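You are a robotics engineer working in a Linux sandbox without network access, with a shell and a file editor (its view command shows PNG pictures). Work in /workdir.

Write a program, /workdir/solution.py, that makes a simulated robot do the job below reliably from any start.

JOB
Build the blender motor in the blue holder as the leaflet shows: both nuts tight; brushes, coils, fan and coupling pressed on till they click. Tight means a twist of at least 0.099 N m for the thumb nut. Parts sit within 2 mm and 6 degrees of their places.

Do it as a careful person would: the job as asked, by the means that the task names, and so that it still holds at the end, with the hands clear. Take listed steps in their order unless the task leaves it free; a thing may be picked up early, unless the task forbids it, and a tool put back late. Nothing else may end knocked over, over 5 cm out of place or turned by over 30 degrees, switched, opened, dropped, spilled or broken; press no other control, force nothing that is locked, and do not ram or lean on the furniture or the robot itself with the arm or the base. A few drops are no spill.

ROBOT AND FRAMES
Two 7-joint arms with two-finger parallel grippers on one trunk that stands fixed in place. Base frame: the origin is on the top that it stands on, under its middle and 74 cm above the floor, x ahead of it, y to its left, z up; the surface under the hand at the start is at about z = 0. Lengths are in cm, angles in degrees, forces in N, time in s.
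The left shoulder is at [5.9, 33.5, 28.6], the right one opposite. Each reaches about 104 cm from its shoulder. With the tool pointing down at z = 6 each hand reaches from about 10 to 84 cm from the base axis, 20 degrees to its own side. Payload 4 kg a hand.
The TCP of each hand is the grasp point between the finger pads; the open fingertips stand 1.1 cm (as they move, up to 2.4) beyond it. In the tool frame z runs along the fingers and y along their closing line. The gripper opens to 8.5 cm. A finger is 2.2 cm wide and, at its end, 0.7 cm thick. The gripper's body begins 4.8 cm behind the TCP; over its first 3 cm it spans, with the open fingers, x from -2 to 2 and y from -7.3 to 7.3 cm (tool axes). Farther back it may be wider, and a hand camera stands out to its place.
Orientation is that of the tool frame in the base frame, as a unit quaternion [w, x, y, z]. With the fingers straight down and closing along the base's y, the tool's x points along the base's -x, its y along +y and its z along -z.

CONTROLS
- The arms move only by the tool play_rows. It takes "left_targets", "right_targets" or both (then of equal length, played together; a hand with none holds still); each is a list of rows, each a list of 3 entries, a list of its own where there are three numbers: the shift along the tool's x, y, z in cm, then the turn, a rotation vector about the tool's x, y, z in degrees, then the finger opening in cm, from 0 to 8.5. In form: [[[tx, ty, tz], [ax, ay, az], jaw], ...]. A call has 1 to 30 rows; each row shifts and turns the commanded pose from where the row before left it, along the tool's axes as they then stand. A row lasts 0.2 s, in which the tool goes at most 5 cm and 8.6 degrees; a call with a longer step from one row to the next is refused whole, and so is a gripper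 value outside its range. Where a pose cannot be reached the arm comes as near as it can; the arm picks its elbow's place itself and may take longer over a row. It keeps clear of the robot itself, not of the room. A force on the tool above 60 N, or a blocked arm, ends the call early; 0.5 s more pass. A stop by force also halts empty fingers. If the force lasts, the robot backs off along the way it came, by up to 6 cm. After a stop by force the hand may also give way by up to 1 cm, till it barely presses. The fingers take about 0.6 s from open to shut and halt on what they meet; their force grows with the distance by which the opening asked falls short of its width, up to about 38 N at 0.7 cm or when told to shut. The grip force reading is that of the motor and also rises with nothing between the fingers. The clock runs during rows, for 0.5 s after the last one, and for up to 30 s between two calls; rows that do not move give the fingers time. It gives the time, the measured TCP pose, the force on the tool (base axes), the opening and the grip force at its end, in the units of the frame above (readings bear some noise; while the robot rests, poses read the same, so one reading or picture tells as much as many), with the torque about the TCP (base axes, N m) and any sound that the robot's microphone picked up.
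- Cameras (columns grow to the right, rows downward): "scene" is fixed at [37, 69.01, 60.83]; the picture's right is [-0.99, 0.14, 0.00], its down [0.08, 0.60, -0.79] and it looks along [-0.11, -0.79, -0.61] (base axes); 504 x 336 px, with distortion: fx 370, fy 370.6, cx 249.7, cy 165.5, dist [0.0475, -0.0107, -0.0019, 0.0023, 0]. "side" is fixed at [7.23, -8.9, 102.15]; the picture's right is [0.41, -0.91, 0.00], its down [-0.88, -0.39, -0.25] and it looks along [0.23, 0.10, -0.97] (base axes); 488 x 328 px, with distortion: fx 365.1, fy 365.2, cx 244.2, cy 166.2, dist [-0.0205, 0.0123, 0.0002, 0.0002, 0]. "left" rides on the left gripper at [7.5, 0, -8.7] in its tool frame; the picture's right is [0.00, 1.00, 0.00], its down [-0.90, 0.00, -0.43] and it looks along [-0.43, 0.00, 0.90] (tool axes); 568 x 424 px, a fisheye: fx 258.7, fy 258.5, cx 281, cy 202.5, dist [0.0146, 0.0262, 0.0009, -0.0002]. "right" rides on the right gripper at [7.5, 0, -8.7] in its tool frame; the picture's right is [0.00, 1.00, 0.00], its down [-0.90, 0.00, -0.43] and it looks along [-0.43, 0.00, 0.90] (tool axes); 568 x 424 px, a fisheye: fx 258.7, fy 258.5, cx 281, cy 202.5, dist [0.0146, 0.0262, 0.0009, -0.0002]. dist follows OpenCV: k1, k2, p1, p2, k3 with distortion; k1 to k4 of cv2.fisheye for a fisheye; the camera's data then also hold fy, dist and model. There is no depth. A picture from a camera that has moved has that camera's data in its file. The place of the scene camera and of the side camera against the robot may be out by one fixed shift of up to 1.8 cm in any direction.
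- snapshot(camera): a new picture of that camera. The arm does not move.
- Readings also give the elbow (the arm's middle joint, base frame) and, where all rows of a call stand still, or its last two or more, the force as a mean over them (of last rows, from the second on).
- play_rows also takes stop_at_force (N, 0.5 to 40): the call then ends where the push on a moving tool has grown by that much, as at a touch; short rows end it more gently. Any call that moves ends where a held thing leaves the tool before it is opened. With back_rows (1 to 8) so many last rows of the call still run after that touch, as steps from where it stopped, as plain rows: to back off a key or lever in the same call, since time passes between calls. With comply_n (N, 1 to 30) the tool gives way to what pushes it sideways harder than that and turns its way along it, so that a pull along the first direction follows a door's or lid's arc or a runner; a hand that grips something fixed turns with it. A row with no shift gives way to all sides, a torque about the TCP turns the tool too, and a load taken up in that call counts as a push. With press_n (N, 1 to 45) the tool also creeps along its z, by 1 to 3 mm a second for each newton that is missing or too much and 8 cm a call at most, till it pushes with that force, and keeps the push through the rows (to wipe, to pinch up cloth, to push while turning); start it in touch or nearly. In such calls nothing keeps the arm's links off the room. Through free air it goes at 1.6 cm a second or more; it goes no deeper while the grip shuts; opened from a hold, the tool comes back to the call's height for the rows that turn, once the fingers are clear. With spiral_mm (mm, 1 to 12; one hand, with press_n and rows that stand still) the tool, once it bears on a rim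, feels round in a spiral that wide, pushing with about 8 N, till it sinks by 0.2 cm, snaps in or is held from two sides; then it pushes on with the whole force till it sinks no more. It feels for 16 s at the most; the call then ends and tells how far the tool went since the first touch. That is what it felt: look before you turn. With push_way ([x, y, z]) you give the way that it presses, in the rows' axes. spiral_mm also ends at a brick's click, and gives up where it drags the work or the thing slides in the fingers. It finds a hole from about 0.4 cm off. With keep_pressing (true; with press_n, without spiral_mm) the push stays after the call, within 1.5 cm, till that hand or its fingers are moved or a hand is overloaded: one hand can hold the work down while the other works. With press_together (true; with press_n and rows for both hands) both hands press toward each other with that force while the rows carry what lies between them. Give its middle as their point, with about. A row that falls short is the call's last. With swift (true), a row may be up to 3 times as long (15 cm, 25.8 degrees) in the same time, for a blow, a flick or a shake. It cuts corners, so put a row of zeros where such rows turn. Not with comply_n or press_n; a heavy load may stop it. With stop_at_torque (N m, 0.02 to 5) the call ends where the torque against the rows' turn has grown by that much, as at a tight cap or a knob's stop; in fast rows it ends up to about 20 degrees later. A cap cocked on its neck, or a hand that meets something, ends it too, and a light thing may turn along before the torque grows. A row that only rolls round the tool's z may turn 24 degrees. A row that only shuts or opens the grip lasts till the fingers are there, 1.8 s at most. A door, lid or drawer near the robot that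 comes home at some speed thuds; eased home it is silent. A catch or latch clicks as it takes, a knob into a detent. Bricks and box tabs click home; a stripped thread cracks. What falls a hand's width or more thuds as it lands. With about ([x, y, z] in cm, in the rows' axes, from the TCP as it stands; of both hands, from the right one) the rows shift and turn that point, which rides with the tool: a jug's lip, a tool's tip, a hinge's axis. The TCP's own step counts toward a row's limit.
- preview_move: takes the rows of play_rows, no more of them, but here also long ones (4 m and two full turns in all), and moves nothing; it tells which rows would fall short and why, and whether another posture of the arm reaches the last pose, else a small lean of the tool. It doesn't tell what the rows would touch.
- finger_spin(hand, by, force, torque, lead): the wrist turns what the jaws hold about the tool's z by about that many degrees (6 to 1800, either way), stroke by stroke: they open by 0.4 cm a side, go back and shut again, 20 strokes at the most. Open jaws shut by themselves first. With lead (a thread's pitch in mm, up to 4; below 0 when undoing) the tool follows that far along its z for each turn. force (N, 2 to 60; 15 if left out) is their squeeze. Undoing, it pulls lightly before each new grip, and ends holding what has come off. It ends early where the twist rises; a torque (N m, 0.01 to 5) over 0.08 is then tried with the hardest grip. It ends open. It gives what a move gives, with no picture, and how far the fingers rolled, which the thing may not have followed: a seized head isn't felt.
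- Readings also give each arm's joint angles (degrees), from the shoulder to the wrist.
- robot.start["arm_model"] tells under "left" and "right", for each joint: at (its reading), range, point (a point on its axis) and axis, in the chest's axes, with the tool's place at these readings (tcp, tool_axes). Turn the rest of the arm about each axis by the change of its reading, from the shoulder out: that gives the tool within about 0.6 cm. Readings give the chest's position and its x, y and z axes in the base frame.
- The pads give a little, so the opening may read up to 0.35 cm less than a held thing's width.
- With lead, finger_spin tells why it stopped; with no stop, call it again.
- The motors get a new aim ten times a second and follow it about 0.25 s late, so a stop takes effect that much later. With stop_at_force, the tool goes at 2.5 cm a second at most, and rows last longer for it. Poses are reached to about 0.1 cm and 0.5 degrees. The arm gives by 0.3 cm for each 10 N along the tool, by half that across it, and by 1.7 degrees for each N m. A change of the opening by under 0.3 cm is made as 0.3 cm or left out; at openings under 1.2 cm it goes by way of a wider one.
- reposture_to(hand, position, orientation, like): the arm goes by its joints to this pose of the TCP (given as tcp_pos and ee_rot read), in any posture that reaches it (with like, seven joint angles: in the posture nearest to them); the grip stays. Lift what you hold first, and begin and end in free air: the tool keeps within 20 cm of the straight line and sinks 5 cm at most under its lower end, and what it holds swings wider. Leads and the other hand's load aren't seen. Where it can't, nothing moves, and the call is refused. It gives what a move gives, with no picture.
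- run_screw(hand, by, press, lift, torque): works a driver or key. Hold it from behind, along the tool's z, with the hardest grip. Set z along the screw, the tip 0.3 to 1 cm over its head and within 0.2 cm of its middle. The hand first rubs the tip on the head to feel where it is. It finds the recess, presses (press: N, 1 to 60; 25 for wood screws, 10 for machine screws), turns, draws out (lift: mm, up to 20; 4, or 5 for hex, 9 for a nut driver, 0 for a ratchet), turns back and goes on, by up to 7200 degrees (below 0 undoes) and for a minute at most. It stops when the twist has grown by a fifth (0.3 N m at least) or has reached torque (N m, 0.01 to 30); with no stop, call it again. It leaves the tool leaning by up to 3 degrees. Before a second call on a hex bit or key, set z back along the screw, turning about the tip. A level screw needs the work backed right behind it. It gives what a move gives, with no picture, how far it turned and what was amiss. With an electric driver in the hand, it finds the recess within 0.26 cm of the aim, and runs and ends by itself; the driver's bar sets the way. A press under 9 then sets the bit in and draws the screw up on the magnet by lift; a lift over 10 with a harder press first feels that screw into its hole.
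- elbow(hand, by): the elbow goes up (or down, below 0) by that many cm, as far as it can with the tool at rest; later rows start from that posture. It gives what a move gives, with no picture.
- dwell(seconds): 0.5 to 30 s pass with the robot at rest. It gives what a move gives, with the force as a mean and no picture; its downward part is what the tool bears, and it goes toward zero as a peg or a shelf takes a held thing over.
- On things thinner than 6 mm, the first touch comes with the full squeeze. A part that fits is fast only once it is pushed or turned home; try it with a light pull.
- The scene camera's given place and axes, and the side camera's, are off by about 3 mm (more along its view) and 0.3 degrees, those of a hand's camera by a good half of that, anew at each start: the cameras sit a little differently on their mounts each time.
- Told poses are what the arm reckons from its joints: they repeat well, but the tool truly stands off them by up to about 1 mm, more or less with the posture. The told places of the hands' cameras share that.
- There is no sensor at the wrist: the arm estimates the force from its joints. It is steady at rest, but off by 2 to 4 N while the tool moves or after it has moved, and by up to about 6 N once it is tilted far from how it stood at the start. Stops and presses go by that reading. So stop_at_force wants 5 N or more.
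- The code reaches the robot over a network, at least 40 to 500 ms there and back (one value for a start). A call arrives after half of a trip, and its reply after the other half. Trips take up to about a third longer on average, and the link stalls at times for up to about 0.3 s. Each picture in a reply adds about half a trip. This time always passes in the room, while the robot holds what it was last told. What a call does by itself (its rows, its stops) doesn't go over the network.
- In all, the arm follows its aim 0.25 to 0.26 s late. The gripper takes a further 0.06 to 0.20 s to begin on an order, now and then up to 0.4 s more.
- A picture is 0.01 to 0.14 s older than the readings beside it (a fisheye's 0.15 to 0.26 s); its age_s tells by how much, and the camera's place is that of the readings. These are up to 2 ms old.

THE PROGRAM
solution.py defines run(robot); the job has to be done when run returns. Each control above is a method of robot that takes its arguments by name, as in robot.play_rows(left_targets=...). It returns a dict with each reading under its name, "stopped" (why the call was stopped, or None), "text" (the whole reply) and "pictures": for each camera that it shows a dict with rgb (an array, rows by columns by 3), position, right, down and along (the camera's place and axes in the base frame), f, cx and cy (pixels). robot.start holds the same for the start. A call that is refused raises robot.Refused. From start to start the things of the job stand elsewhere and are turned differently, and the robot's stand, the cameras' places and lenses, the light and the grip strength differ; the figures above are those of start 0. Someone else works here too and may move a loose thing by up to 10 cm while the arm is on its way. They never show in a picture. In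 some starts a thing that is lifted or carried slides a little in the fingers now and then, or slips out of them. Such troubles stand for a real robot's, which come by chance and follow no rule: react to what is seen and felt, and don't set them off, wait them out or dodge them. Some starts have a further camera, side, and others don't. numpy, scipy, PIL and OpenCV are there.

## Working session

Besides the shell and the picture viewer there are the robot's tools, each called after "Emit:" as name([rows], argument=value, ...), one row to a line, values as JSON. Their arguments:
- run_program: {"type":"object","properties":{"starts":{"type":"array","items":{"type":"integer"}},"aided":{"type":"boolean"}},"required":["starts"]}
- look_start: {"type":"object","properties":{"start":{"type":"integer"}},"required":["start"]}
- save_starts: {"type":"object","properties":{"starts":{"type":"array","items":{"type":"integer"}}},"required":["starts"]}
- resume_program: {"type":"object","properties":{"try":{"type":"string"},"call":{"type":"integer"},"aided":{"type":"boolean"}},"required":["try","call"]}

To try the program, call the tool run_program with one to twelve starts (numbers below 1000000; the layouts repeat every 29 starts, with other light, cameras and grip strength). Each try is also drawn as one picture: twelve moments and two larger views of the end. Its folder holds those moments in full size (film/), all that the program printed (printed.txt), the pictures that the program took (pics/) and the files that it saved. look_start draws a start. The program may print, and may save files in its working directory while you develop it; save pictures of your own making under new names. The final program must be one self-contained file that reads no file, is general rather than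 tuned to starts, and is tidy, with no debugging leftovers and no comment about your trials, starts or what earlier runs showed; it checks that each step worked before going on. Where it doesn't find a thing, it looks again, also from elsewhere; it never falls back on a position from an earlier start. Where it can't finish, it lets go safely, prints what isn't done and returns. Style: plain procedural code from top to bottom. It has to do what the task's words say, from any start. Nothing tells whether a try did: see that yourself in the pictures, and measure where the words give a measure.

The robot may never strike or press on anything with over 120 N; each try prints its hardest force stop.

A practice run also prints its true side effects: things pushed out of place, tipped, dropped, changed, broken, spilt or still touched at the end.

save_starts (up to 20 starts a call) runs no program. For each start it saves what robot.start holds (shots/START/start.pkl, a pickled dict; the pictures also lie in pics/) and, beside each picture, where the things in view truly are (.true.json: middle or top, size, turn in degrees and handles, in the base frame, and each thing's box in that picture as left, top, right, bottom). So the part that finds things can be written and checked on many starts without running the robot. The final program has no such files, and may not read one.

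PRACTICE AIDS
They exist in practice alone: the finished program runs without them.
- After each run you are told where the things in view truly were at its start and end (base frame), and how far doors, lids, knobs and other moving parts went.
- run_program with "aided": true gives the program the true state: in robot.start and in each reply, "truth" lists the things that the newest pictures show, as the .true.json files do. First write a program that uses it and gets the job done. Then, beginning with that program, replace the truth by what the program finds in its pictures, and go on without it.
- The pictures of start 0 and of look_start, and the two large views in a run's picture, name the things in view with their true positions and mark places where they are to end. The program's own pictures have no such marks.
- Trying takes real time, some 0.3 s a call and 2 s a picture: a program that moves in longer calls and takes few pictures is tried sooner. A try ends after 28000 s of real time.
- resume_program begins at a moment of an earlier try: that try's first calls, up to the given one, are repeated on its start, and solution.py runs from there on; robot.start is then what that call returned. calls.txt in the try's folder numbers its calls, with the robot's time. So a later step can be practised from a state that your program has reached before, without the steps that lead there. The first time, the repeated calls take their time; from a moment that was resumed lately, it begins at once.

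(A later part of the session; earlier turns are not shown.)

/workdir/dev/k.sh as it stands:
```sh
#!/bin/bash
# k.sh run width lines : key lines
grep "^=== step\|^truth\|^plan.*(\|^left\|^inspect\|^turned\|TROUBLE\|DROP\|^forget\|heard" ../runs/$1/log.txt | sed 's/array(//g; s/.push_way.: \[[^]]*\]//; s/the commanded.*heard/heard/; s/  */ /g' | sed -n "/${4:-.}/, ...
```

```bash
cd /workdir/dev && cat m9_job.py
```

```text
# ---------------------------------------------------------------- handling parts

# Where round its aim a hole is felt for: along the fingers' faces, and across them.
PROBES = [(0, 0), (0.11, 0), (-0.11, 0), (0.05, 0.1), (-0.05, -0.1), (-0.05, 0.1), (0.05, -0.1),
          (0.18, 0.1), (-0.18, -0.1), (-0.18, 0.1), (0.18, -0.1), (0, 0.2), (0, -0.2)]
PRESSES = (12, 18, 24, 30, 35, 40, 45)      # N, with which a part is pressed in turn till it clicks
STROKE = 70         # how far the fingers turn a nut at a time; the shaft leaves room for no more
TWIST = 0.13        # N m, which a nut must bear to count as tight


def check_grip(hand, view):
    """Follows the held part if the view shows that it has slid down in the fingers or, being broad, has turned between them."""
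    part = world['held'][hand]
    shape, pose, grip = part['shape'], part['pose'], view['tool'] @ shift(z=fingertips(part['width']) - 0.5)
    lower, quality = fit(shape, pose, [view], [0.03, 0.03, 0.3, 1, 1, 0.3], standing(), 14)
    drop = (pose - lower)[2, 3]
    pixels = project(view, apply(lower, shape['middle'])) - project(view, middle(part))
    log('slid?', (lower - pose)[:3, 3], pixels, quality)  #dbg
    log_grip(hand, view, pose, quality)  #dbg
    if quality > SURE and drop > 0.1 and np.linalg.norm(pixels) > 1.6:
        part['pose'] = shift(z=-drop) @ pose
    if part['kind'] in BROAD:
        trials = [fit(shape, grip @ turn(Y, tilt) @ inverse(grip) @ pose, [view], [0.25, 0.03, 0.25, 0.3, 4, 0.3], standing(), 12,
                      grip[:3, :3]) for tilt in range(-36, 37, 12)]
        turned, match = max(trials, key=lambda trial: trial[1])
        leaning = np.linalg.norm(turned[:3, 2] - pose[:3, 2]) * 2 * shape['half'][2] > 0.14
        if match > max(SURE, quality + (0 if leaning else 0.1)):
            part['pose'] = turned
            log('turned', part['kind'], (turned - pose)[:3, 3], rotation_between(pose, turned), quality, match)  #dbg
    part['in hand'] = inverse(view['tool']) @ part['pose']
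    if angle(part['pose'][:3, 2], pose[:3, 2]) > 8:
        raise Trouble('the %s has turned in the fingers' % part['kind'])


def jammed(part):
    """Whether a part is the plate, and hangs tilted on the studs."""
    off_axis = np.linalg.norm((middle(part) - middle(world['holder']))[:2])
    return part['kind'] == 'plate' and off_axis < 1.5 and angle(part['pose'][:3, 2], Z) > 5


def take(part, plan):
    """Picks a part up."""
    hand, (width, wide), hold = plan['hand'], plan['widths'], plan['twin'] @ plan['hold']
    set_jaw(hand, wide)
    travel(hand, approach(part['pose'] @ hold))
    glide(hand, part['pose'] @ hold @ shift(z=1.5 - BACK_OFF))
    views = two_views(hand)
    if not refit(part, views, usual_slack(part)):
        forget(part)
        raise Trouble('the %s is not where it was' % part['kind'])
    if mistaken(part, views):
        raise Trouble('the %s lies otherwise than it seemed' % part['kind'])
    if not all_in_place(views, part):
        raise Trouble('something near the %s has moved' % part['kind'])
    glide(hand, part['pose'] @ hold @ shift(z=-3))
    # The force reading may stop the hand once in free air.
    reached = any(glide(hand, part['pose'] @ hold, stop_at_force=7) for _ in range(2))
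    if reached:
        refit(part, views + [look(hand)], np.array(usual_slack(part)) / 2, 4)
        set_jaw(hand, 0)
    if not (reached and width - 0.5 < opening(hand) < width + 0.2):
        part['misses'] = part.get('misses', 0) + (opening(hand) < 0.2)
        set_jaw(hand, wide)
        draw_back(hand, -tool(hand)[:3, 2], BACK_OFF)
        forget(part)
        if part['misses'] == 2:
            # The fingers keep closing on nothing here, so what was seen is something else.
            world['inspected'].append(middle(world['lost'].pop()))
        raise Trouble('the fingers did not get hold of the %s' % part['kind'])
    # The closing fingers square the part up and centre it between them.
    off_aim = (inverse(tool(hand)) @ part['pose'] @ hold)[:3, 3] * [1, 0, 1]
    part['in hand'] = frame(off_aim) @ inverse(plan['hold'])
    part.update(width=width, wide=wide, clicked=False, pushes=0, misses=0, tries=0)
    world['held'][hand], world['clicks'] = part, 0
    if jammed(part):
        centre, up = frame(middle(part)), part['pose'][:3, 2]
        level = centre @ turn(unit(np.cross(up, Z)), angle(up, Z)) @ inverse(centre)
        glide(hand, shift(z=STUD * np.linalg.norm(up[:2])) @ level @ world['aim'][hand], 0.2)
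    draw_back(hand, Z, 1.5)


def bring(hand, goal, host=None, short=0.0):
    """Lowers the held part to a goal, or to so much short of it. If the goal lies in a host, it follows where that is seen."""
    part, origin = world['held'][hand], host or {'pose': frame()}
    place, part['goal'] = inverse(origin['pose']) @ goal, goal

    def tool_at(height, aside=0 * Z):
        return frame(aside + height * Z) @ origin['pose'] @ place @ inverse(part['in hand'])

    # The mouth is the height over the goal at which the part is still just clear of everything.
    mouth = 0.4 + next((height for height in np.arange(12, 0, -0.2)
                        if clearance({**part, 'pose': shift(z=height) @ goal}, standing(), 0.2) < 0.15), 0)
    tolerance, rim = max(0.15, (mouth - short - 0.6) / 4) if host else 0.8, 0
    # A brush comes in from the outside, so that it does not land on the commutator.
    outward = 0.4 * unit((goal - origin['pose'])[:3, 3] * [1, 1, 0]) * (host is not None and part['kind'] == 'brush')
    travel(hand, [tool_at(max(mouth + 2, 14 - goal[2, 3]) if host else 4, outward), tool_at(0)])
    for count in (1, 3, len(PROBES)):
        glide(hand, tool_at(mouth + 0.9, outward))
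        views = two_views(hand)
        check_grip(hand, views[-1])
        if host and not refit(host, views, [0.15, 0.15, 0, 0, 0, 0.5]):
            raise Trouble('the %s is not where it was' % host['kind'])
        glide(hand, tool_at(mouth, outward), stop_at_force=6)
        for along, athwart in PROBES[:count]:
            aside = along * np.cross(tool(hand)[:3, 1], Z) + athwart * tool(hand)[:3, 1]
            if aside.any() or outward.any():
                glide(hand, tool_at(mouth, aside), stop_at_force=6)
            glide(hand, tool_at(short, aside), 0.5, stop_at_force=5)
            if host and part['kind'] == 'coupling':
                # It binds as soon as it meets the shaft, so only a push shows whether it is going on.
                press(hand, PRESSES[:2])
            left = (part['pose'] - origin['pose'] @ place)[2, 3] - short
            log_truth(part)  #dbg
            log('left', (part['pose'] - origin['pose'] @ place)[:3, 3] - short * Z, 'mouth', mouth, along, athwart)  #dbg
            # It is in if it got to the goal, or nearly there and clearly deeper than where it was stopped before.
            rim = max(rim, left)
            if left < tolerance or left < min(tolerance + 0.1, rim - 0.28):
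                return
            glide(hand, tool_at(mouth, aside), 1.0)
    raise Trouble('the %s did not go in' % part['kind'])


def press(hand, forces):
    """Presses straight down with one force after the other, till something clicks, and eases off.

    The arm gives way to the side under the load. That is made up for as the force grows, and undone in the end.
    """
    start, made_up = world['aim'][hand], np.zeros((2, 3))
    for force in forces:
        if not world['clicks']:
            now = tool(hand)
            back = np.array([((start - now)[:3, 3] * [1, 1, 0]) @ now[:3, :3], rotation_between(now, start)])
            play(hand, [back] + still(5), press_n=force, push_way=(-now[2, :3]).tolist())
            made_up += back
            if world['held'][hand]: log_truth(world['held'][hand])  #dbg
    play(hand, [-made_up / 2] * 2 + still(4), press_n=4, push_way=(-start[2, :3]).tolist())
    world['aim'][hand] = tool(hand)


def let_go(hand, expected, rise=0.0):
    """Opens the fingers, draws back and sees where the part has come to rest. Its height is known but for the rise."""
    part, world['held'][hand] = world['held'][hand], None
    log_truth(part)  #dbg
    set_jaw(hand, part['wide'] - 0.1)
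    part['pose'] = expected
    draw_back(hand, -tool(hand)[:3, 2], 4)
    see_again(hand, part, rise)


def see_again(hand, part, rise):
    """Looks where a part has come to rest, unless a click has told that."""
    part['clicked'] = part['kind'] in CLICKING and world['clicks'] > 0
    if not part['clicked']:
        views = two_views(hand)
        if not refit(part, views, [0.08, 0.08, rise, 0, 0, 3] if rise else usual_slack(part)):
            forget(part)
        all_in_place(views, part)
    log_truth(part)  #dbg


def set_down(hand, goal):
    """Leaves the held part on the mat, or the rotor in its stand."""
    part = world['held'][hand]
    in_stand = part['kind'] == 'rotor' and goal[2, 2] > 0.9
    bring(hand, goal, world['stand'] if in_stand else None, 0.04)
    let_go(hand, goal if in_stand else shift(z=-lowest({**part, 'pose': goal})) @ goal)


def put_aside(hand):
    """Sets down what a hand is left holding: upright if that can be done, else lying, else on what is right under it."""
    part = world['held'][hand]
    hold, widths = inverse(part['in hand']), (part['width'], part['wide'])
    attitudes = ATTITUDES[part['kind']][part['tries'] // 2:]
    part['tries'] += 1
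    draw_back(hand, Z, 1.5)
    for attitude in attitudes:
        places = np.array(upright_places(part) if attitude[2, 2] > 0.9 else free_places(part, attitude)).reshape(-1, 1, 4, 4)
        places, _ = reachable((places @ twins(part['kind'])).reshape(-1, 4, 4), hold, 65)
        for drop in DROPS + (1.1,):
            _, goal, _ = best_stance(hand, shift(z=drop) @ places, [(hold, 1)], widths, standing(), np.inf)
            if goal is not None:
                return set_down(hand, goal)
    glide(hand, shift(z=-lowest(part)) @ world['aim'][hand], 1.0, stop_at_force=5)
    let_go(hand, part['pose'])


def reach_over(part, tips, width, sweep=0):
    """Takes a hand over a part in the motor, its fingertips to the handiest of some poses that count from the part's foot."""
    def tool_at(tip):
        return frame(part['pose'][:3, 3], world['holder']['pose'][:3, :3]) @ tip @ shift(z=fingertips(width)) @ DOWN

    def route(tip):
        return approach(tool_at(tip)) + [tool_at(tip) @ turn(Z, yaw) for yaw in (sweep, 0, -sweep)]

    hand, tip = min(product(HANDS, tips), key=lambda option: best_posture(option[0], route(option[1]))[0]
                    + 50 * (not hand_fits(tool_at(option[1]), (width, width), standing(part))))
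    set_jaw(hand, width)
    travel(hand, route(tip))
    glide(hand, tool_at(tip) @ shift(z=-3.5))
    if not refit(part, two_views(hand), [0.1, 0.1, 0.1, 0, 0, 0]):
        forget(part)
        raise Trouble('the %s is not where it was' % part['kind'])
    if not glide(hand, tool_at(tip), stop_at_force=7):
        draw_back(hand, Z, 4)
        raise Trouble('the fingers met something over the %s' % part['kind'])
    return hand


def push_home(part, other):
    """Presses a part home with the fingertips. If it is a brush, the other one may click with it."""
    over = shift(z=part['shape']['skin'][:, 2].max() + 0.4)
    if part['kind'] == 'brush':
        # The plate rocks under one brush alone. So there is a finger on each, and the one on this brush is a little lower.
        side = np.sign(apply(inverse(world['holder']['pose']), middle(part))[1])
        hand = reach_over(part, [over @ shift(y=-side * SLOT) @ turn(X, -side * 2.5) @ turn(Z, yaw) for yaw in (0, 180)], 3.1)
    else:
        width = 1.3 if part['kind'] in ('fan', 'bearing') else 0        # these have the shaft between the fingers
        hand = reach_over(part, [over @ turn(Z, yaw) for yaw in range(0, 360, 90)], width)
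    world['clicks'] = 0
    press(hand, PRESSES if part['kind'] in CLICKING else (8,))
    part['pushes'] = part.get('pushes', 0) + 1
    if other is not None and world['clicks'] > 1:
        other['clicked'] = True
    draw_back(hand, Z, 3)
    see_again(hand, part, 0.2)


def drag(part, goal):
    """Drags a part that cannot be gripped under the fingertips: into its pocket if it lies on the rim, else to more room."""
    plan = plan_drag(part, [(goal - part['pose'])[:3, 3] * [1, 1, 0]] if distance(part['pose'], goal) < 1.2 else ways_out(part))
    if plan:
        hand, pose, way = plan
        set_jaw(hand, 0)
        travel(hand, approach(pose))
        glide(hand, pose, stop_at_force=7)
        count, down = int(np.linalg.norm(way) / 0.3) + 1, (-pose[2, :3]).tolist()
        play(hand, still(5), press_n=6, push_way=down)
        log_truth(part)  #dbg
        play(hand, [(way @ pose[:3, :3] / count, (0, 0, 0))] * count + still(2), press_n=6, push_way=down)
        world['aim'][hand], part['pose'] = tool(hand), frame(way) @ part['pose']
        log_truth(part)  #dbg
        draw_back(hand, Z, 3)
        log_truth(part)  #dbg


def tighten(nut):
    """Screws a nut down till it has twice running borne the twist, and ends with a stroke as hard as the fingers can make it."""
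    seat = (world['holder']['pose'] - nut['pose'])[2, 3] + 9.0
    hand = reach_over(nut, [shift(z=max(seat + 0.9, 0.4)) @ turn(Z, yaw) for yaw in (0, 180)], 2.1, STROKE / 2)
    middle_of_stroke, stops = world['aim'][hand], 0

    def stroke(torque):
        glide(hand, middle_of_stroke @ turn(Z, -STROKE / 2))
        reply = act('finger_spin', hand=hand, by=STROKE, force=38, torque=torque, lead=0.8)
        log_truth(nut)  #dbg
        world['aim'][hand] = tool(hand)
        return 'twist' in str(reply['stopped'])

    for _ in range(45):
        stops = stops + 1 if stroke(TWIST) else 0
        if stops == 2:
            stroke(2 * TWIST)
            break
    nut['tight'], nut['pose'] = stops == 2, shift(z=seat) @ nut['pose']
    glide(hand, middle_of_stroke)
    draw_back(hand, Z, 3)
    see_again(hand, nut, 0.2)


# ---------------------------------------------------------------- the job

def shift_part(part):
    """Moves a part to where it is easier to take. Returns whether there is a way."""
    plan = plan_regrip(part)
    if plan:
        take(part, plan)
        set_down(plan['hand'], plan['goal'])
    return bool(plan)


def fit_part(part, place, short):
    """Takes an upright part to its place in the motor. Returns whether there is a way."""
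    kind, holder = part['kind'], world['holder']
    above = shift(z=0 if kind in CLICKING else short)
    plan = plan_move(part, holder['pose'] @ above @ place @ twins(kind), [0], 33)
    if plan:
        hand, place = plan['hand'], inverse(holder['pose'] @ above) @ plan['goal']
        take(part, plan)
        bring(hand, holder['pose'] @ above @ place, holder, short - above[2, 3])
        if kind in CLICKING and kind != 'brush':
            press(hand, PRESSES)
            log('pressed', (part['pose'] - holder['pose'] @ place)[:3, 3], world['clicks'])  #dbg
        seat, stays_up = holder['pose'] @ place, kind in CLICKING + ('nut',) and not world['clicks']
        let_go(hand, shift(z=stays_up * max((part['pose'] - seat)[2, 3], 0)) @ seat, 0.2)
    return bool(plan)


def in_the_way(part, *but):
    """The loose parts that lie on this part, or in the holder."""
    return [other for other in loose(part, *but) if np.linalg.norm((middle(other) - middle(world['holder']))[:2]) < 5
            or (separation(other, part) < 0.15 and middle(other)[2] > middle(part)[2])]


def occupant(kind, place):
    """The part of this kind that stands the right way round at a place in the motor or just over it, or None."""
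    for part in standing():
        offset = inverse(world['holder']['pose'] @ place) @ part['pose']
        (x, y, z), square = offset[:3, 3], kind not in TWO_FOLD or abs(wrap(heading(offset[:3, 0]), 180)) < 16
        if part['kind'] == kind and square and offset[2, 2] > 0.94 and np.hypot(x, y) < 0.4 and -0.5 < z < 1.1:
            return part
    return None


def fetch(kind, place, short, *but):
    """Does the next thing that brings a loose part of this kind nearer to a place in the motor."""
    if not any(part['kind'] == kind for part in loose(*but)):
        search_bench(kind)
    parts, goal = [part for part in loose(*but) if part['kind'] == kind], world['holder']['pose'] @ place
    if not parts:
        raise Stuck('no %s was found' % kind)
    part = min(parts, key=lambda part: distance(part['pose'], goal) - 100 * part['pose'][2, 2])
    if any(shift_part(other) for other in in_the_way(part, *but)):
        return
    if part['pose'][2, 2] > 0.94 and fit_part(part, place, short):
        return
    neighbours = sorted(loose(part, *but), key=lambda other: separation(other, part))
    if shift_part(part) or any(shift_part(other) for other in neighbours if separation(other, part) < 6):
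        return
    drag(part, goal)
    forget(part)
    raise Trouble('there is no way to take the %s' % kind)


def seated(part, goal):
    """Whether a part has clicked, or else is down at its goal and has been tightened or pushed as its kind needs."""
    pushes = 2 if part['kind'] in CLICKING else int(part['kind'] == 'bearing')
    worked = part.get('tight') if part['kind'] == 'nut' else part.get('pushes', 0) >= pushes
    return part.get('clicked') or (worked and (part['pose'] - goal)[2, 3] < 0.3)


def advance(kind, place, short):
    """Does the next thing that a step of the leaflet needs. Returns whether the step is done."""
    for hand in HANDS:
        if world['held'][hand] is not None:
            put_aside(hand)
    search_near()
    goal, part = world['holder']['pose'] @ place, occupant(kind, place)
    other = occupant(kind, turn(Z, 180) @ place) if kind == 'brush' else None
    if part is None:
        fetch(kind, place, short, other)
    elif seated(part, goal):
        part['pose'] = frame(goal[:3, 3], part['pose'][:3, :3])
        part['place'] = inverse(world['holder']['pose']) @ part['pose']
        return True
    elif kind == 'nut':
        tighten(part)
    elif kind == 'brush' and other is None:
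        fetch(kind, turn(Z, 180) @ place, short, part)
    elif kind in CLICKING + ('bearing',) and part.get('pushes', 0) < 2:
        push_home(part, other)
    else:
        fetch(kind, place, short, other)
    return False


def build_step(kind, position, short):
    """Fits one part, and tries again if something goes wrong."""
    troubles = Counter()
    for _ in range(25):
        log('=== step', kind, _, 'call', CALLS[0]); save(kind, position)  #dbg
        try:
            if advance(kind, shift(*position), short):
                return
        except (Trouble, world['robot'].Refused) as trouble:
            log('TROUBLE', trouble)  #dbg
            world['failed'].append(world['errand'])
            troubles[str(trouble)] += 1
            if troubles[str(trouble)] == 6:
                raise Stuck(trouble)
            print('Trying again, because %s.' % trouble)
    raise Stuck('the %s did not stay in its place' % kind)


def begin(robot):
    """Raises the hands and finds the things on the bench."""
    world.update(robot=robot, reading=robot.start, things=[new_thing('trunk', frame())], lost=[], inspected=[], failed=[],
                 clicks=0, held=dict.fromkeys(HANDS), jaw=dict.fromkeys(HANDS, 8.5))
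    world['aim'] = {hand: tool(hand) for hand in HANDS}
    world['mount'] = {hand: inverse(tool(hand)) @ camera_pose(robot.start['pictures'][hand]) for hand in HANDS}
    for hand in HANDS:
        glide(hand, raised(hand, tool(hand), 42), 4.0)
    views = survey(STATIONS[0])
    calibrate('left', views[:len(STATIONS[0])])
    calibrate('right', views[len(STATIONS[0]):])
    find_fixtures(views)
    search_near()
    follow_up(views)
    if missing():
        follow_up(survey(STATIONS[1]))


def run(robot):
    steps, faults = list(STEPS), []
    try:
        begin(robot)
        while steps:
            build_step(*steps[0])
            steps.pop(0)
    except (Stuck, Trouble, robot.Refused) as reason:
        faults = [str(reason)] + ['the %s is not fitted' % kind for kind, _, _ in steps]
    for hand in HANDS:
        while world['held'][hand] is not None and world['held'][hand]['tries'] < 12:
            with suppress(Trouble, robot.Refused):
                put_aside(hand)
        with suppress(Trouble, robot.Refused):
            park(hand)
    faults += ['the %s did not click' % part['kind'] for part in world['things']
               if 'place' in part and part['kind'] in CLICKING and not part.get('clicked')]
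    print('Not done: ' + '; '.join(faults) if faults else 'The motor is built.')
```

```bash
cd /workdir/dev && cat m8_look.py; sed -n 150,349p m6_find.py
```

```text
# ---------------------------------------------------------------- looking for things

# Two sets of stations from which to survey the bench: ahead, aside, height, and the tool's tilt and turn.
STATIONS = [[(20, 22, 36, 0, 0), (36, 14, 36, 0, 0), (54, 22, 36, 0, 0), (70, 14, 36, 25, 0)],
            [(20, 38, 34, 0, 90), (24, 12, 30, 0, 180), (44, 34, 32, 0, 90), (44, 4, 30, 0, 180),
             (64, 30, 32, 15, 90), (72, 6, 30, 30, 0)]]


def survey(stations):
    """Views of the whole bench, first the left hand's and then the right hand's."""
    views = []
    for hand in HANDS:
        set_jaw(hand, 8.5)
        for ahead, aside, height, tilt, yaw in stations:
            with suppress(Trouble):
                travel(hand, [shift(ahead, aside * SIDE[hand], height) @ turn(Y, -tilt) @ turn(Z, 180 - yaw * SIDE[hand]) @ DOWN])
            views.append(look(hand))
    return views


def refit(thing, views, slack, reach=8):
    """Corrects a thing's pose if its edges show in the views. Returns whether they do."""
    pose, quality = fit(thing['shape'], thing['pose'], views, slack, standing(thing), reach)
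    if quality < 0.52:
        farther, match = fit(thing['shape'], thing['pose'], views, 2.5 * np.array(slack), standing(thing), 2 * reach)
        log('   wider', thing['kind'], quality, match, (farther - pose)[:3, 3])  #dbg
        if match > max(quality + 0.08, 0.48):
            pose, quality = farther, match
    log('fit', thing['kind'], [v['id'] for v in views], pose[:3, 3], 'moved', (pose - thing['pose'])[:3, 3], rotation_between(thing['pose'], pose), 'q', quality)  #dbg
    if not shows(thing, pose, quality, views):
        return False
    thing['pose'] = pose
    for part in world['things'] if thing['kind'] == 'holder' else ():
        if 'place' in part:
            part['pose'] = pose @ part['place']
    return True


def usual_slack(part):
    return [0.15, 0.15, 0, 0, 0, 4] if np.abs(part['pose'][2, :3]).max() > 0.999 else [0.15] * 3 + [3] * 3


def find_fixtures(views):
    """Finds the leaflet, the trays, the stand and the holder, and the parts that stand in them."""
    for kind in CONTENTS:
        pose, quality = find_fixture(kind, views)
        if quality < SEEN:
            views += survey(STATIONS[1])
            pose, quality = find_fixture(kind, views)
        if quality < 0.8 * SEEN:
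            raise Stuck('the %s was not found' % kind)
        world[kind] = new_thing(kind, pose)
        world['things'].append(world[kind])
        if kind == 'leaflet':
            foot = pose @ inverse(LEANING)
            for view in views:
                view['unblocked'] = unblocked(view, [world[kind]])
            world['things'].append(new_thing('backdrop', frame(foot[:3, 3]) @ turn(Z, 90 * round(heading(foot[:3, 0]) / 90))))
    for kind, contents in CONTENTS.items():
        for name, *place in contents:
            part = new_thing(name, world[kind]['pose'] @ shift(*place))
            world['things' if refit(part, views, [0.35, 0.35, 0, 0, 0, 2 * (name in TWO_FOLD)], 6) else 'lost'].append(part)


def vantage(spot, depths):
    """A hand, and three poses of it from which its camera sees a spot closely and from different sides."""
    options, things = [], standing()
    for hand, depth, yaw, tilt in product(HANDS, depths, range(0, 360, 30), (0, 20, -20, 35)):
        poses = [frame(spot) @ turn(Z, yaw) @ turn(Y, tilt) @ DOWN @ frame(-world['mount'][hand][:3, 3] - depth * np.array(way))
                 for way in ((-0.4, 0.5, 1), (0.15, 0, 1.1), (-0.4, -0.5, 1))]
        strain, joints = best_posture(hand, poses)
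        options.append((strain + 0.4 * depth + 0.05 * abs(tilt), hand, poses, joints))
    best = 99, None, []
    for cost, hand, poses, joints in sorted(options, key=lambda option: option[0]):
        if cost >= best[0]:
            break
        cost += 4 * sum(hidden(spot[None] + 0.5 * Z, (pose @ world['mount'][hand])[:3, 3], things)[0] for pose in poses)
        if cost < best[0] and all(clearance(hand_at(pose, 8.5), things) > 1.2 and arm_clearance(hand, angles) > 1
                                  for pose, angles in zip(poses, joints)):
            best = cost, hand, poses
    log('vantage', spot, best[:2])  #dbg
    return best[1:]


def views_of(spot, depths=(15, 20, 26, 33)):
    """Views of a spot from different sides, as far as a hand gets there."""
    (hand, poses), views = vantage(spot, depths), []
    for index in range(len(poses)):
        with suppress(Trouble):
            set_jaw(hand, 8.5)
            travel(hand, poses[index:])
            views.append(look(hand))
    for thing in standing():
        if thing['kind'] not in BULKY and 'place' not in thing and gap_to(thing, spot) < 3:
            refit(thing, views, [0.15, 0.15, 0, 0, 0, 0.5], 6)
    return views


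def two_views(hand):
    """Views from a little to the side, if there is room, and from where the tool stands."""
    here, views = world['aim'][hand], []
    for back, side in product((0, 3, 6, 9), (4, -4)):
        behind, aside = here @ shift(z=-back), here @ shift(0, side, -back)
        if best_posture(hand, [here, aside])[0] < np.inf and line_is_clear(hand, behind, aside, 0.5, 0.5):
            way = [behind] if back else []
            for pose in way + [aside]:
                glide(hand, pose)
            views.append(look(hand))
            for pose in way + [here]:
                glide(hand, pose)
            break
    return views + [look(hand)]


def all_in_place(views, *but):
    """Whether the loose parts that should show well in the views do. Those that don't are forgotten."""
    gone = []
    for part in loose(*but):
        skin = apply(part['pose'], part['shape']['skin'][::9])
        near = [view for view in views if distance(view['pose'], part['pose']) < 30 and in_picture(view, middle(part))
                and hidden(skin, view['pose'][:3, 3], standing(part) + view['hand']).mean() < 0.4]
        if near and not refit(part, near, usual_slack(part), 5):
            gone.append(part)
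    for part in gone:
        forget(part)
    return not gone


def missing():
    """The kinds of which a part is not accounted for."""
    return list(Counter(step[0] for step in STEPS) - Counter(thing['kind'] for thing in world['things']))


def inspect(spot, views, guess=None):
    """Notes the missing part that close views show at a spot, if they show one."""
    log_inspect(missing(), spot, views)  #dbg
    part = recognise(missing(), spot, views, guess) if views else None
    log('inspect', spot, part and (part['kind'], middle(part), part['pose'][2, :3], np.array(part['dbg'])))  #dbg
    if part is not None:
        world['things'].append(part)


def follow_up(views, centre=0 * Z, radius=np.inf):
    """Inspects the spots round a centre where the views show something like a missing part, but none twice."""
    for kind in missing() if views else ():
        for spot in [spot for spot in likely_spots(kind, views) if np.linalg.norm(spot - centre) < radius][:7]:
            if kind in missing() and all(np.linalg.norm((spot - other)[:2]) > 1.2 for other in world['inspected']):
                world['inspected'].append(spot)
                inspect(spot, views_of(spot))


def search_near():
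    """Looks for each lost part where it was last seen, and round there."""
    while world['lost']:
        part = world['lost'].pop()
        spot = middle({**part, 'pose': part['goal']} if over_goal(part) else part)
        if not over_goal(part) and clearance(part, standing()) > 0.5:
            spot[2] = floor_height(spot, standing()) + 1
        if part['kind'] in missing():
            inspect(spot, views_of(spot), part)
        if part['kind'] in missing():
            follow_up(views_of(spot, (28, 33)), spot, 16)


def search_bench(kind):
    """Looks all over the bench for a missing part: first at new spots only, and then at all."""
    for _ in range(2):
        for stations in STATIONS:
            follow_up(survey(stations))
            if kind not in missing():
                return
        world['inspected'] = []


    scores = np.array([cv2.GaussianBlur(layer, (0, 0), size) - cv2.GaussianBlur(layer, (0, 0), 4 * size) for layer in layers])
    peaks = (scores == maximum_filter(scores, (5, 7, 7))) & (scores > 0.3)
    spots, scores = grids[peaks], scores[peaks]
    free = np.all([gap_to(thing, spots) > 0.3 for thing in things if thing['kind'] in BULKY], 0)
    return [spots[index] for index in np.argsort(-scores) if free[index]]


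@lru_cache(None)
def facets(kind):
    """Some points on a part's faces, their materials, directions all round, and how much each point shows in each direction."""
    shape, random = SHAPES[kind], np.random.default_rng(0)
    rows = shape['faces'][random.permutation(len(shape['faces']))[:240]]
    height, yaw = np.linspace(-0.99, 0.99, 100), 2.4 * np.arange(100)
    ways = np.column_stack([np.sqrt(1 - height ** 2) * np.cos(yaw), np.sqrt(1 - height ** 2) * np.sin(yaw), height])
    itself = [new_thing(kind, np.eye(4))]
    shown = np.array([np.maximum(rows[:, 3:6] @ way, 0) * ~hidden(rows[:, :3], 50 * way, itself) for way in ways])
    return rows[:, :3].astype(np.float32), rows[:, 6].astype(int), ways, shown / shown.sum(1).mean()


def colour_match(kind, poses, views, maps, things=()):
    """How well the views' evidence speaks for a part at each of the poses, where the things don't hide it: from about -1 to 1."""
    (points, materials, ways, shown), total = facets(kind), 0
    spread = points @ poses[:, :3, :3].transpose(0, 2, 1) + poses[:, None, :3, 3]
    for view, values in zip(views, maps):
        eye = view['pose'][:3, 3]
        weights = shown[(((eye - spread.mean(1))[:, None] @ poses[:, :3, :3])[:, 0] @ ways.T).argmax(1)]
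        if things:
            weights = weights * ~hidden(spread.reshape(-1, 3), eye, things).reshape(weights.shape)
        pixels = np.clip(np.rint(project(view, spread)), 0, np.array(values.shape[:0:-1]) - 1).astype(int)
        total += (values[materials, pixels[..., 1], pixels[..., 0]] * weights).sum(1)
    return total / len(views)


def shows(thing, pose, quality, views):
    """Whether a thing is at a pose where its edges match this well. If that is only fair, a part's colours have a say."""
    if thing['kind'] not in GRIPS or not SEEN < quality < SURE:
        return quality > SEEN
    things = standing(thing)
    match = colour_match(thing['kind'], pose[None], views, [evidence(view, things) for view in views], things)[0]  #dbg
    log('   colours', thing['kind'], quality, match)  #dbg
    return colour_match(thing['kind'], pose[None], views, [evidence(view, things) for view in views], things)[0] > -0.45


def floor_height(spot, things):
    """The height of what a part at this spot would rest on."""
    column = spot * [1, 1, 0] + np.arange(0.01, spot[2] + 0.5, 0.02)[:, None] * Z
    filled = np.min([gap_to(thing, column) for thing in things], 0) < 0
    return column[filled, 2].max(initial=-0.01) + 0.01


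def laid_down(kind, attitude):
    """The pose in an attitude at which a part rests on the mat with its middle over the origin."""
    return frame(-apply(attitude, SHAPES[kind]['middle']) * [1, 1, 0] - Z * lowest(new_thing(kind, attitude))) @ attitude


def best_match(kind, attitude, spot, views, maps, resting):
    """The pose near a spot at which a part's colours match best: resting in this attitude, or free and only about in it."""
    shape, random, floor = SHAPES[kind], np.random.default_rng(0), floor_height(spot, standing())
    centres = spot + 0.3 * shape['reach'] * random.normal(size=(900, 3))
    turns = Rotation.from_rotvec(random.uniform(-np.pi, np.pi, (900, 1)) * Z)
    for spread in (1, 0.7, 0.5, 0.35, 0.25, 0.15):
        poses = np.tile(np.eye(4), (len(centres), 1, 1))
        poses[:, :3, :3] = turns.as_matrix() @ attitude[:3, :3]
        poses[:, :3, 3] = centres - poses[:, :3, :3] @ shape['middle']
        if resting:
            poses[:, 2, 3] = floor - lowest(new_thing(kind, attitude))
        scores = colour_match(kind, poses, views, maps) + 0.25 * turns.apply(Z)[:, 2]
        parents = np.repeat(np.argsort(-scores)[:15], 20)
        noise = spread * random.normal(size=(300, 6)) * [1, 1, 1, not resting, not resting, 1]
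        noise[::20] = 0
        centres = centres[parents] + 0.15 * shape['reach'] * noise[:, :3]
        turns = Rotation.from_rotvec(0.3 * noise[:, 3:]) * turns[parents]
    return poses[scores.argmax()]


def outline_match(kind, attitude, spot, views, radius):
    """The pose within a radius of a spot, resting in this attitude, at which the views show most of a part's upper edges."""
    cell, edges, up = 0.1, SHAPES[kind]['edges'], attitude[2, :3]
    edges = edges[(np.abs(edges[:, 6:9] @ up) <= edges[:, 9]) & ~hidden(edges[:, :3], 50 * up, [new_thing(kind, np.eye(4))])]
    resting = shift(z=floor_height(spot, standing())) @ laid_down(kind, attitude)
    level, margin, count = apply(resting, edges[:, :3])[:, 2].mean(), 60, int(radius / cell)
    steps = cell * np.arange(-count - margin, count + margin + 1)
    grid = np.stack(np.meshgrid(spot[0] + steps, spot[1] + steps, [level], indexing='ij'), -1)[:, :, 0]
    fields, best = [], (-np.inf, None)
    for view in views:
        slope_x, slope_y = np.gradient(cv2.GaussianBlur(sample(view['image'].mean(2), project(view, grid)), (0, 0), 0.8))
        weight = sample(view['unblocked'], project(view, grid)) / (slope_x ** 2 + slope_y ** 2 + 0.012 ** 2)
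        fields.append(np.dstack([slope_y ** 2 - slope_x ** 2, -2 * slope_x * slope_y]) * weight[..., None])
    for yaw in range(0, 360, 4):
        pose, score = turn(Z, yaw) @ resting, 0
        points, tangents = apply(pose, edges[:, :3]) - level * Z, edges[:, 3:6] @ pose[:3, :3].T
        for view, field in zip(views, fields):
            ray = view['pose'][:3, 3] - [spot[0], spot[1], level]
            stencil = np.zeros((2 * margin + 1, 2 * margin + 1, 2), np.float32)
            cells = np.clip(np.rint((points - points[:, 2:] * ray / ray[2]) / cell), -margin, margin).astype(int) + margin
            x, y, _ = unit(tangents - tangents[:, 2:] * ray / ray[2]).T
            np.add.at(stencil, (cells[:, 0], cells[:, 1]), np.column_stack([x ** 2 - y ** 2, 2 * x * y]))
            score += cv2.matchTemplate(field, stencil, cv2.TM_CCORR)
        if score.max() > best[0]:
            best = score.max(), shift(*spot[:2] + cell * (np.array(np.unravel_index(score.argmax(), score.shape)) - count)) @ pose
    log('outline', kind, up, best[0] / len(edges) / len(views), best[1][:3, 3], heading(best[1][:3, 0]))  #dbg
    return best[1]


def at_rest(kind, pose, things):
    """The pose made level, and set on the floor, if it nearly is. A round part that lies is rolled till its y axis is level."""
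    centre = frame(apply(pose, SHAPES[kind]['middle']))
    if kind in EITHER_WAY_UP and pose[2, 2] < 0:
        pose = centre @ turn(pose[:3, 0], 180) @ inverse(centre) @ pose
    up = pose[2, :3]
    if kind not in TWO_FOLD and abs(up[2]) < 0.97:
        pose = pose @ turn(Z, heading(up))
    nearest = pose[:3, np.abs(pose[2, :3]).argmax()] * np.sign(pose[2, np.abs(pose[2, :3]).argmax()])
    if angle(nearest, Z) > min(11.5, 17 / SHAPES[kind]['reach']):
        return pose
    pose = centre @ turn(unit(np.cross(nearest, Z)), angle(nearest, Z)) @ inverse(centre) @ pose
    drop = lowest(new_thing(kind, pose)) - floor_height(centre[:3, 3], things)
    return shift(z=-drop) @ pose if abs(drop) < 0.15 else pose


def over_goal(part):
    """Whether a part was last seen over the place to which it was being taken."""
    return part is not None and 'goal' in part and np.linalg.norm((part['goal'] - part['pose'])[:2, 3]) < 1.5


def candidates(kinds, spot, views, maps, guess):
    """Rough poses of parts near a spot, each after its kind and before the slack for fitting it and a bonus for being likely."""
    for height in (-0.5, 0, 0.5, 1) if over_goal(guess) else ():
        yield guess['kind'], shift(z=height) @ guess['goal'], [0.12, 0.12, 0.2, 2, 2, 3], 0.12
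    for kind in kinds:
        for attitude in ATTITUDES[kind]:
            if kind in ('plate', 'bridge'):
                roughly = apply(outline_match(kind, attitude, spot, views, 2.5), SHAPES[kind]['middle'])
                pose = outline_match(kind, attitude, np.append(roughly[:2], spot[2]), views, 0.6)
            else:
                pose = best_match(kind, attitude, spot, views, maps, True)
            yield kind, pose, [0.15, 0.15, 0.05, 0, 0, 6], 0
            yield kind, best_match(kind, attitude, spot, views, maps, False), [0.1] * 3 + [4] * 3, -0.05


def mistaken(part, views):
    """Whether a pose that looks much like a part's own matches the views clearly better. If so, the part is given that pose."""
    centre, slack = frame(part['shape']['middle']), [0.05, 0.05, 0.05, 0, 0, 5]
    fits = [fit(part['shape'], part['pose'] @ centre @ spin @ inverse(centre), views, slack, standing(part), 4)
            for spin in [np.eye(4)] + LOOK_ALIKES.get(part['kind'], [])]
    fits = [(pose, quality - 0.5 * abs(clearance({**part, 'pose': pose}, standing(part)))) for pose, quality in fits]
    pose, quality = max(fits, key=lambda option: option[1])
    if len(fits) > 1: log('alike', part['kind'], fits[0][1], max(q for _, q in fits[1:]))  #dbg
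    if quality > fits[0][1] + 0.04:
        part['pose'] = at_rest(part['kind'], pose, standing(part))
    return quality > fits[0][1] + 0.04


def judge(kind, pose, slack, bonus, views, maps):
    """Fits a candidate to the views: its score, the part, and whether it has room and its edges and colours show."""
    shape, things = SHAPES[kind], standing()
    pose, _ = fit(shape, pose, views, slack, things, 6)
    pose, quality = fit(shape, at_rest(kind, pose, things), views, [0.05, 0.05, 0, 0, 0, 2], things, 3)
    part, match = new_thing(kind, pose), colour_match(kind, pose[None], views, maps, things)[0]
    room = clearance(part, things)
    score = 0.5 * min(match, 0.6) + quality - 0.5 * abs(room) + 0.015 * shape['reach'] + bonus
    log('   ?', kind, bonus, np.round(pose[2, :3], 2), middle(part), 'match', match, 'q', quality, score)  #dbg
    part['dbg'] = match, quality, score  #dbg
    # In the motor a part's colours tell less, because the same ones are all round it.
    return score, part, room > -0.4 and quality > SEEN and match > (-0.25 if bonus > 0 else 0)


def recognise(kinds, spot, views, guess=None):
    """The part of one of these kinds that close views show at a spot, or None. A part guessed to be there is tried too."""
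    things, best, part = standing(), 0.52, None
    if guess is not None:
        pose, quality = fit(guess['shape'], guess['pose'], views, usual_slack(guess), things)
        log('   ? guess', guess['kind'], quality)  #dbg
        if shows(guess, pose, quality, views):
            best, part = quality + 0.22, {**guess, 'pose': pose}
            part['dbg'] = 9, quality, best  #dbg
    maps = [evidence(view, things) for view in views]
    for view, values in zip(views, maps):
        eye, pixels = view['pose'][:3, 3], np.argwhere(view['unblocked'].T)
        pixels = pixels[np.linalg.norm(pixels - project(view, spot), axis=1) < 45]
        ways = rays(view, pixels)
        behind = hidden(eye + ways * (eye[2] - spot[2]) / np.maximum(-ways[:, 2:], 0.1), eye, things)
        values[:, pixels[behind, 1], pixels[behind, 0]] = 0
    options = [judge(*candidate, views, maps) for candidate in candidates(kinds, spot, views, maps, guess)]
    # The likeliest are fitted again with more freedom, since a part may lean on something.
    for score, found, _ in sorted(options, key=lambda option: -option[0])[:2]:
        for share in (1, 0.8, 0.5):
            options.append(judge(found['kind'], found['pose'], share * np.repeat([0.25, 6], 3), -0.05, views, maps))
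            if options[-1][0] > score:
                score, found, _ = options[-1]
    for score, found, believable in options:
        if believable and score > best:
            best, part = score, found
    if part is not None:
        mistaken(part, views)
        if guess is not None and part['kind'] == guess['kind'] and distance(part['pose'], guess['pose']) < 0.4:
            return {**guess, **part}
    return part
```

```bash
cd /workdir/dev && ls ../runs | tail -14; for r in $(ls ../runs | grep '^048'); do echo $r; tail -2 ../runs/$r/printed.txt | cut -c1-150; done
```

```text
046_start367
047_start367
048_start375
048_start378
048_start380
048_start383
048_start385
048_start388
048_start390
048_start393
048_start395
048_start398
048_start400
048_start403
048_start375
Trying again, because the brush slipped out.
Not done: no bearing was found; the bearing is not fitted; the nut is not fitted; the nut is not fitted; the coil is not fitted; the coil is not fitte
048_start378
Trying again, because the bridge slipped out.
Not done: no bridge was found; the bridge is not fitted; the bearing is not fitted; the nut is not fitted; the nut is not fitted; the coil is not fitt
048_start380
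Trying again, because the stand is not where it was.
Not done: the stand is not where it was; the rotor is not fitted; the plate is not fitted; the brush is not fitted; the brush is not fitted; the bridg
048_start383
Trying again, because the coil slipped out.
The motor is built.
048_start385
Trying again, because the coupling slipped out.
The motor is built.
048_start388
Trying again, because the coupling slipped out.
The motor is built.
048_start390
Trying again, because the coupling slipped out.
The motor is built.
048_start393
Trying again, because the coupling slipped out.
The motor is built.
048_start395
Trying again, because the fan slipped out.
The motor is built.
048_start398
Trying again, because the fan slipped out.
The motor is built.
048_start400
Trying again, because the coupling slipped out.
The motor is built.
048_start403
Trying again, because there is no way to take the long spacer.
Not done: there is no way to take the long spacer; the long spacer is not fitted; the stator is not fitted; the short spacer is not fitted; the short 
```

```bash
cd /workdir/dev && echo 380; ./k.sh 048_start380 140 70 | tail -45; echo; echo 403; ./k.sh 048_start403 140 45
```

```text
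380
truth long spacer off [ 0.04 -0.11 -0.11] tilt 0 yaw 8.0 z [1.1, 3.1]
=== step long spacer 1 call 227
=== step stator 0 call 227
plan stator ('left', [2.19, 4.7 , 0.8 , 0.9 ]), 'to', [ 45., -10., 2.]), [ 0., -0., 1.]))
truth wound stator off [ 0.08 0.08 -0.01] tilt 0 yaw -180.0 z [2.3, 6.5] | host [0. 0. 0.] tilt 0 [2.3, 6.5]
left [-0. 0. 0.01] mouth 7.0 0 0
truth wound stator off [ 0.08 0.08 -0.01] tilt 0 yaw -180.0 z [2.3, 6.5] | host [0. 0. 0.] tilt 0 [2.3, 6.5]
truth wound stator off [0.11 0.04 0.05] tilt 0 yaw -180.0 z [2.3, 6.5] | host [0. 0. 0.] tilt 0 [2.3, 6.5]
=== step stator 1 call 263
=== step short spacer 0 call 263
plan short spacer ('right', [5.36, 1.12, 0.62, 0.9 ]), 'to', [ 47., -10., 6.]), [-0., 0., 1.]))
truth short spacer off [-0.03 -0.03 -0.01] tilt 0 yaw 60.0 z [5.7, 6.7] | host [2.2 0.01 1.8 ] tilt 0 [2.3, 6.5]
left [0.03 0.01 0.01] mouth 4.6 0 0
truth short spacer off [-0.03 -0.03 -0.01] tilt 0 yaw 60.0 z [5.7, 6.7] | host [2.2 0.01 1.8 ] tilt 0 [2.3, 6.5]
truth short spacer off [ 0.02 -0.1 -0.09] tilt 0 yaw 60.0 z [5.7, 6.7] | host [2.2 0.01 1.8 ] tilt 0 [2.3, 6.5]
=== step short spacer 1 call 300
=== step short spacer 0 call 300
plan short spacer ('right', [5.47, 1.12, 0.62, 0.9 ]), 'to', [ 43., -10., 6.]), [-0., -0., 1.]))
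DROP short spacer [42.7 -9.93 11.63]
forget short spacer [42.68 -9.94 11.68]
TROUBLE the short spacer slipped out
=== step short spacer 1 call 321
inspect [42.7 -9.97 6.2 ] ('short spacer', [42.69, -9.99, 6.18]), [-0., -0., 1.]), [-0.08, 0.61, 0.69]))
=== step rotor 0 call 339
plan rotor ('left', [0.41, 0.8 , 0.97, 0.9 ]), 'to', [ 45., -10., 1.]), [ 0., -0., 1.]))
DROP rotor [45.99 2.61 15.87]
forget rotor [46. 2.61 15.86]
TROUBLE the rotor slipped out
=== step rotor 1 call 358
inspect [46. 2.61 1.7 ] None
inspect [46.5 7.6 1.2] ('rotor', [46.81, 11.52, 2.17]), [ 1., -0., -0.]), [0.51, 0.44, 0.64]))
plan rotor ('left', [10.85, 2.86, 0.78, 0.9 ]), 'to', [46., 3., 1.]), [-0., 0., 1.]))
TROUBLE the stand is not where it was
=== step rotor 2 call 424
TROUBLE the stand is not where it was
=== step rotor 3 call 434
TROUBLE the stand is not where it was
=== step rotor 4 call 441
truth wound rotor off [0.11 0.04 0.1 ] tilt 90 yaw 30.0 z [0.0, 3.2]
left [-0.04 -0.05 0.04] mouth 0.4 0 0
truth wound rotor off [0.11 0.04 0.1 ] tilt 90 yaw 30.0 z [0.0, 3.2]
truth wound rotor off [ 0.01 0.11 -0.03] tilt 90 yaw 30.0 z [-0.3, 3.1]
plan rotor ('right', [8.12, 0.8 , 0.98, 0.9 ]), 'to', [46., 3., 1.]), [-0., -0., 1.]))
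TROUBLE the stand is not where it was
=== step rotor 5 call 489

403
inspect [ 30.34 -31.88 1.4 ] ('long spacer', [ 30.13, -31.86, 1.4 ]), [-0., -0., 1.]), [9. , 0.55, 0.77]))
inspect [ 24. -32. 1.9] ('coil', [ 24.01, -32.02, 1.42]), [-0., -0., 1.]), [0.13, 0.46, 0.54]))
inspect [ 33.9 -31.7 0.6] ('coil', [ 34.05, -31.8 , 1.01]), [1., 0., 0.]), [0.39, 0.56, 0.78]))
inspect [ 30. -31.7 1.9] None
inspect [ 23.7 -25.4 1.2] None
inspect [ 30. -25.4 1.2] None
inspect [ 35.7 -37.7 0.6] None
inspect [ 24. -38.3 0.6] None
inspect [ 36. -25.1 1.9] None
inspect [ 36.3 -31.7 1.9] None
inspect [ 24.19 -32.08 1.4 ] ('long spacer', [ 24. , -32.06, 1.4 ]), [-0., -0., 1.]), [9. , 0.62, 0.84]))
inspect [5.4 7.6 1.2] ('brush', [4.91, 7.99, 0.6 ]), [-1., -0., 0.]), [0.63, 0.58, 0.9 ]))
inspect [24.6 19. 2.7] ('brush', [24.89, 19.27, 2.1 ]), [-1., -0., 0.]), [0.4 , 0.59, 0.81]))
=== step bearing 0 call 242
plan bearing ('left', [4.25, 2.1 , 0.36, 0.9 ]), 'to', [20., -5., 2.]), [0., 0., 1.]))
truth shaft bearing off [0.05 0.11 0.01] tilt 0 yaw -90.0 z [1.5, 2.3]
left [-0.04 -0.01 0.02] mouth 0.6 0 0
truth shaft bearing off [0.05 0.11 0.01] tilt 0 yaw -90.0 z [1.5, 2.3]
truth shaft bearing off [-0.01 0.1 -0.04] tilt 0 yaw -90.0 z [1.1, 1.9]
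=== step bearing 1 call 280
truth shaft bearing off [-0.02 0.06 -0.08] tilt 0 yaw -91.0 z [1.1, 1.9]
=== step bearing 2 call 301
=== step long spacer 0 call 301
plan long spacer ('left', [1.49, 1.14, 0.85, 0.9 ]), 'to', [30., -2., 0.]), [0., 0., 1.]))
DROP long spacer [ 33.2 -19.35 13.37]
 . 319 t641 play l 9 [ 33.22 -19.37 14.77] F [ 0. -2. 2.] w 0.0 29.6 heard: thud
forget long spacer [ 33.22 -19.38 13.26]
TROUBLE the long spacer slipped out
=== step long spacer 1 call 320
inspect [ 33.22 -19.38 1. ] ('long spacer', [ 33.2, -19.4, 1. ]), [-0., -0., 1.]), [0.27, 0.45, 0.61]))
plan long spacer ('left', [3.51, 1.14, 0.46, 0.9 ]), 'to', [20., -7., 2.]), [0., 0., 1.]))
truth long spacer off [0.01 0.03 0.09] tilt 0 yaw -47.0 z [1.7, 3.7]
left [-0.01 -0.01 -0.09] mouth 8.6 0 0
truth long spacer off [0.01 0.03 0.09] tilt 0 yaw -47.0 z [1.7, 3.7]
truth long spacer off [ 0.02 0.08 -0.05] tilt 0 yaw -44.0 z [1.1, 3.1]
=== step long spacer 2 call 358
=== step long spacer 0 call 358
plan short spacer ('left', [5.62, 1.12, 0.62, 0.9 ]), 'to', [ 27., -14., 0.]), [0., 0., 1.]))
plan short spacer ('left', [5.61, 1.12, 0.62, 0.9 ]), 'to', [ 27., -14., 0.]), [0., 0., 1.]))
plan short spacer ('left', [5.61, 1.12, 0.62, 0.9 ]), 'to', [ 27., -14., 1.]), [0., 0., 1.]))
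truth short spacer off [0.02 0.09 0.13] tilt 0 yaw -120.0 z [0.2, 1.2]
left [-0.02 0.01 0.03] mouth 0.4 0 0
truth short spacer off [0.02 0.09 0.13] tilt 0 yaw -120.0 z [0.2, 1.2]
truth short spacer off [-0.02 0.03 0. ] tilt 0 yaw -120.0 z [0.0, 1.0]
=== step long spacer 1 call 390
```

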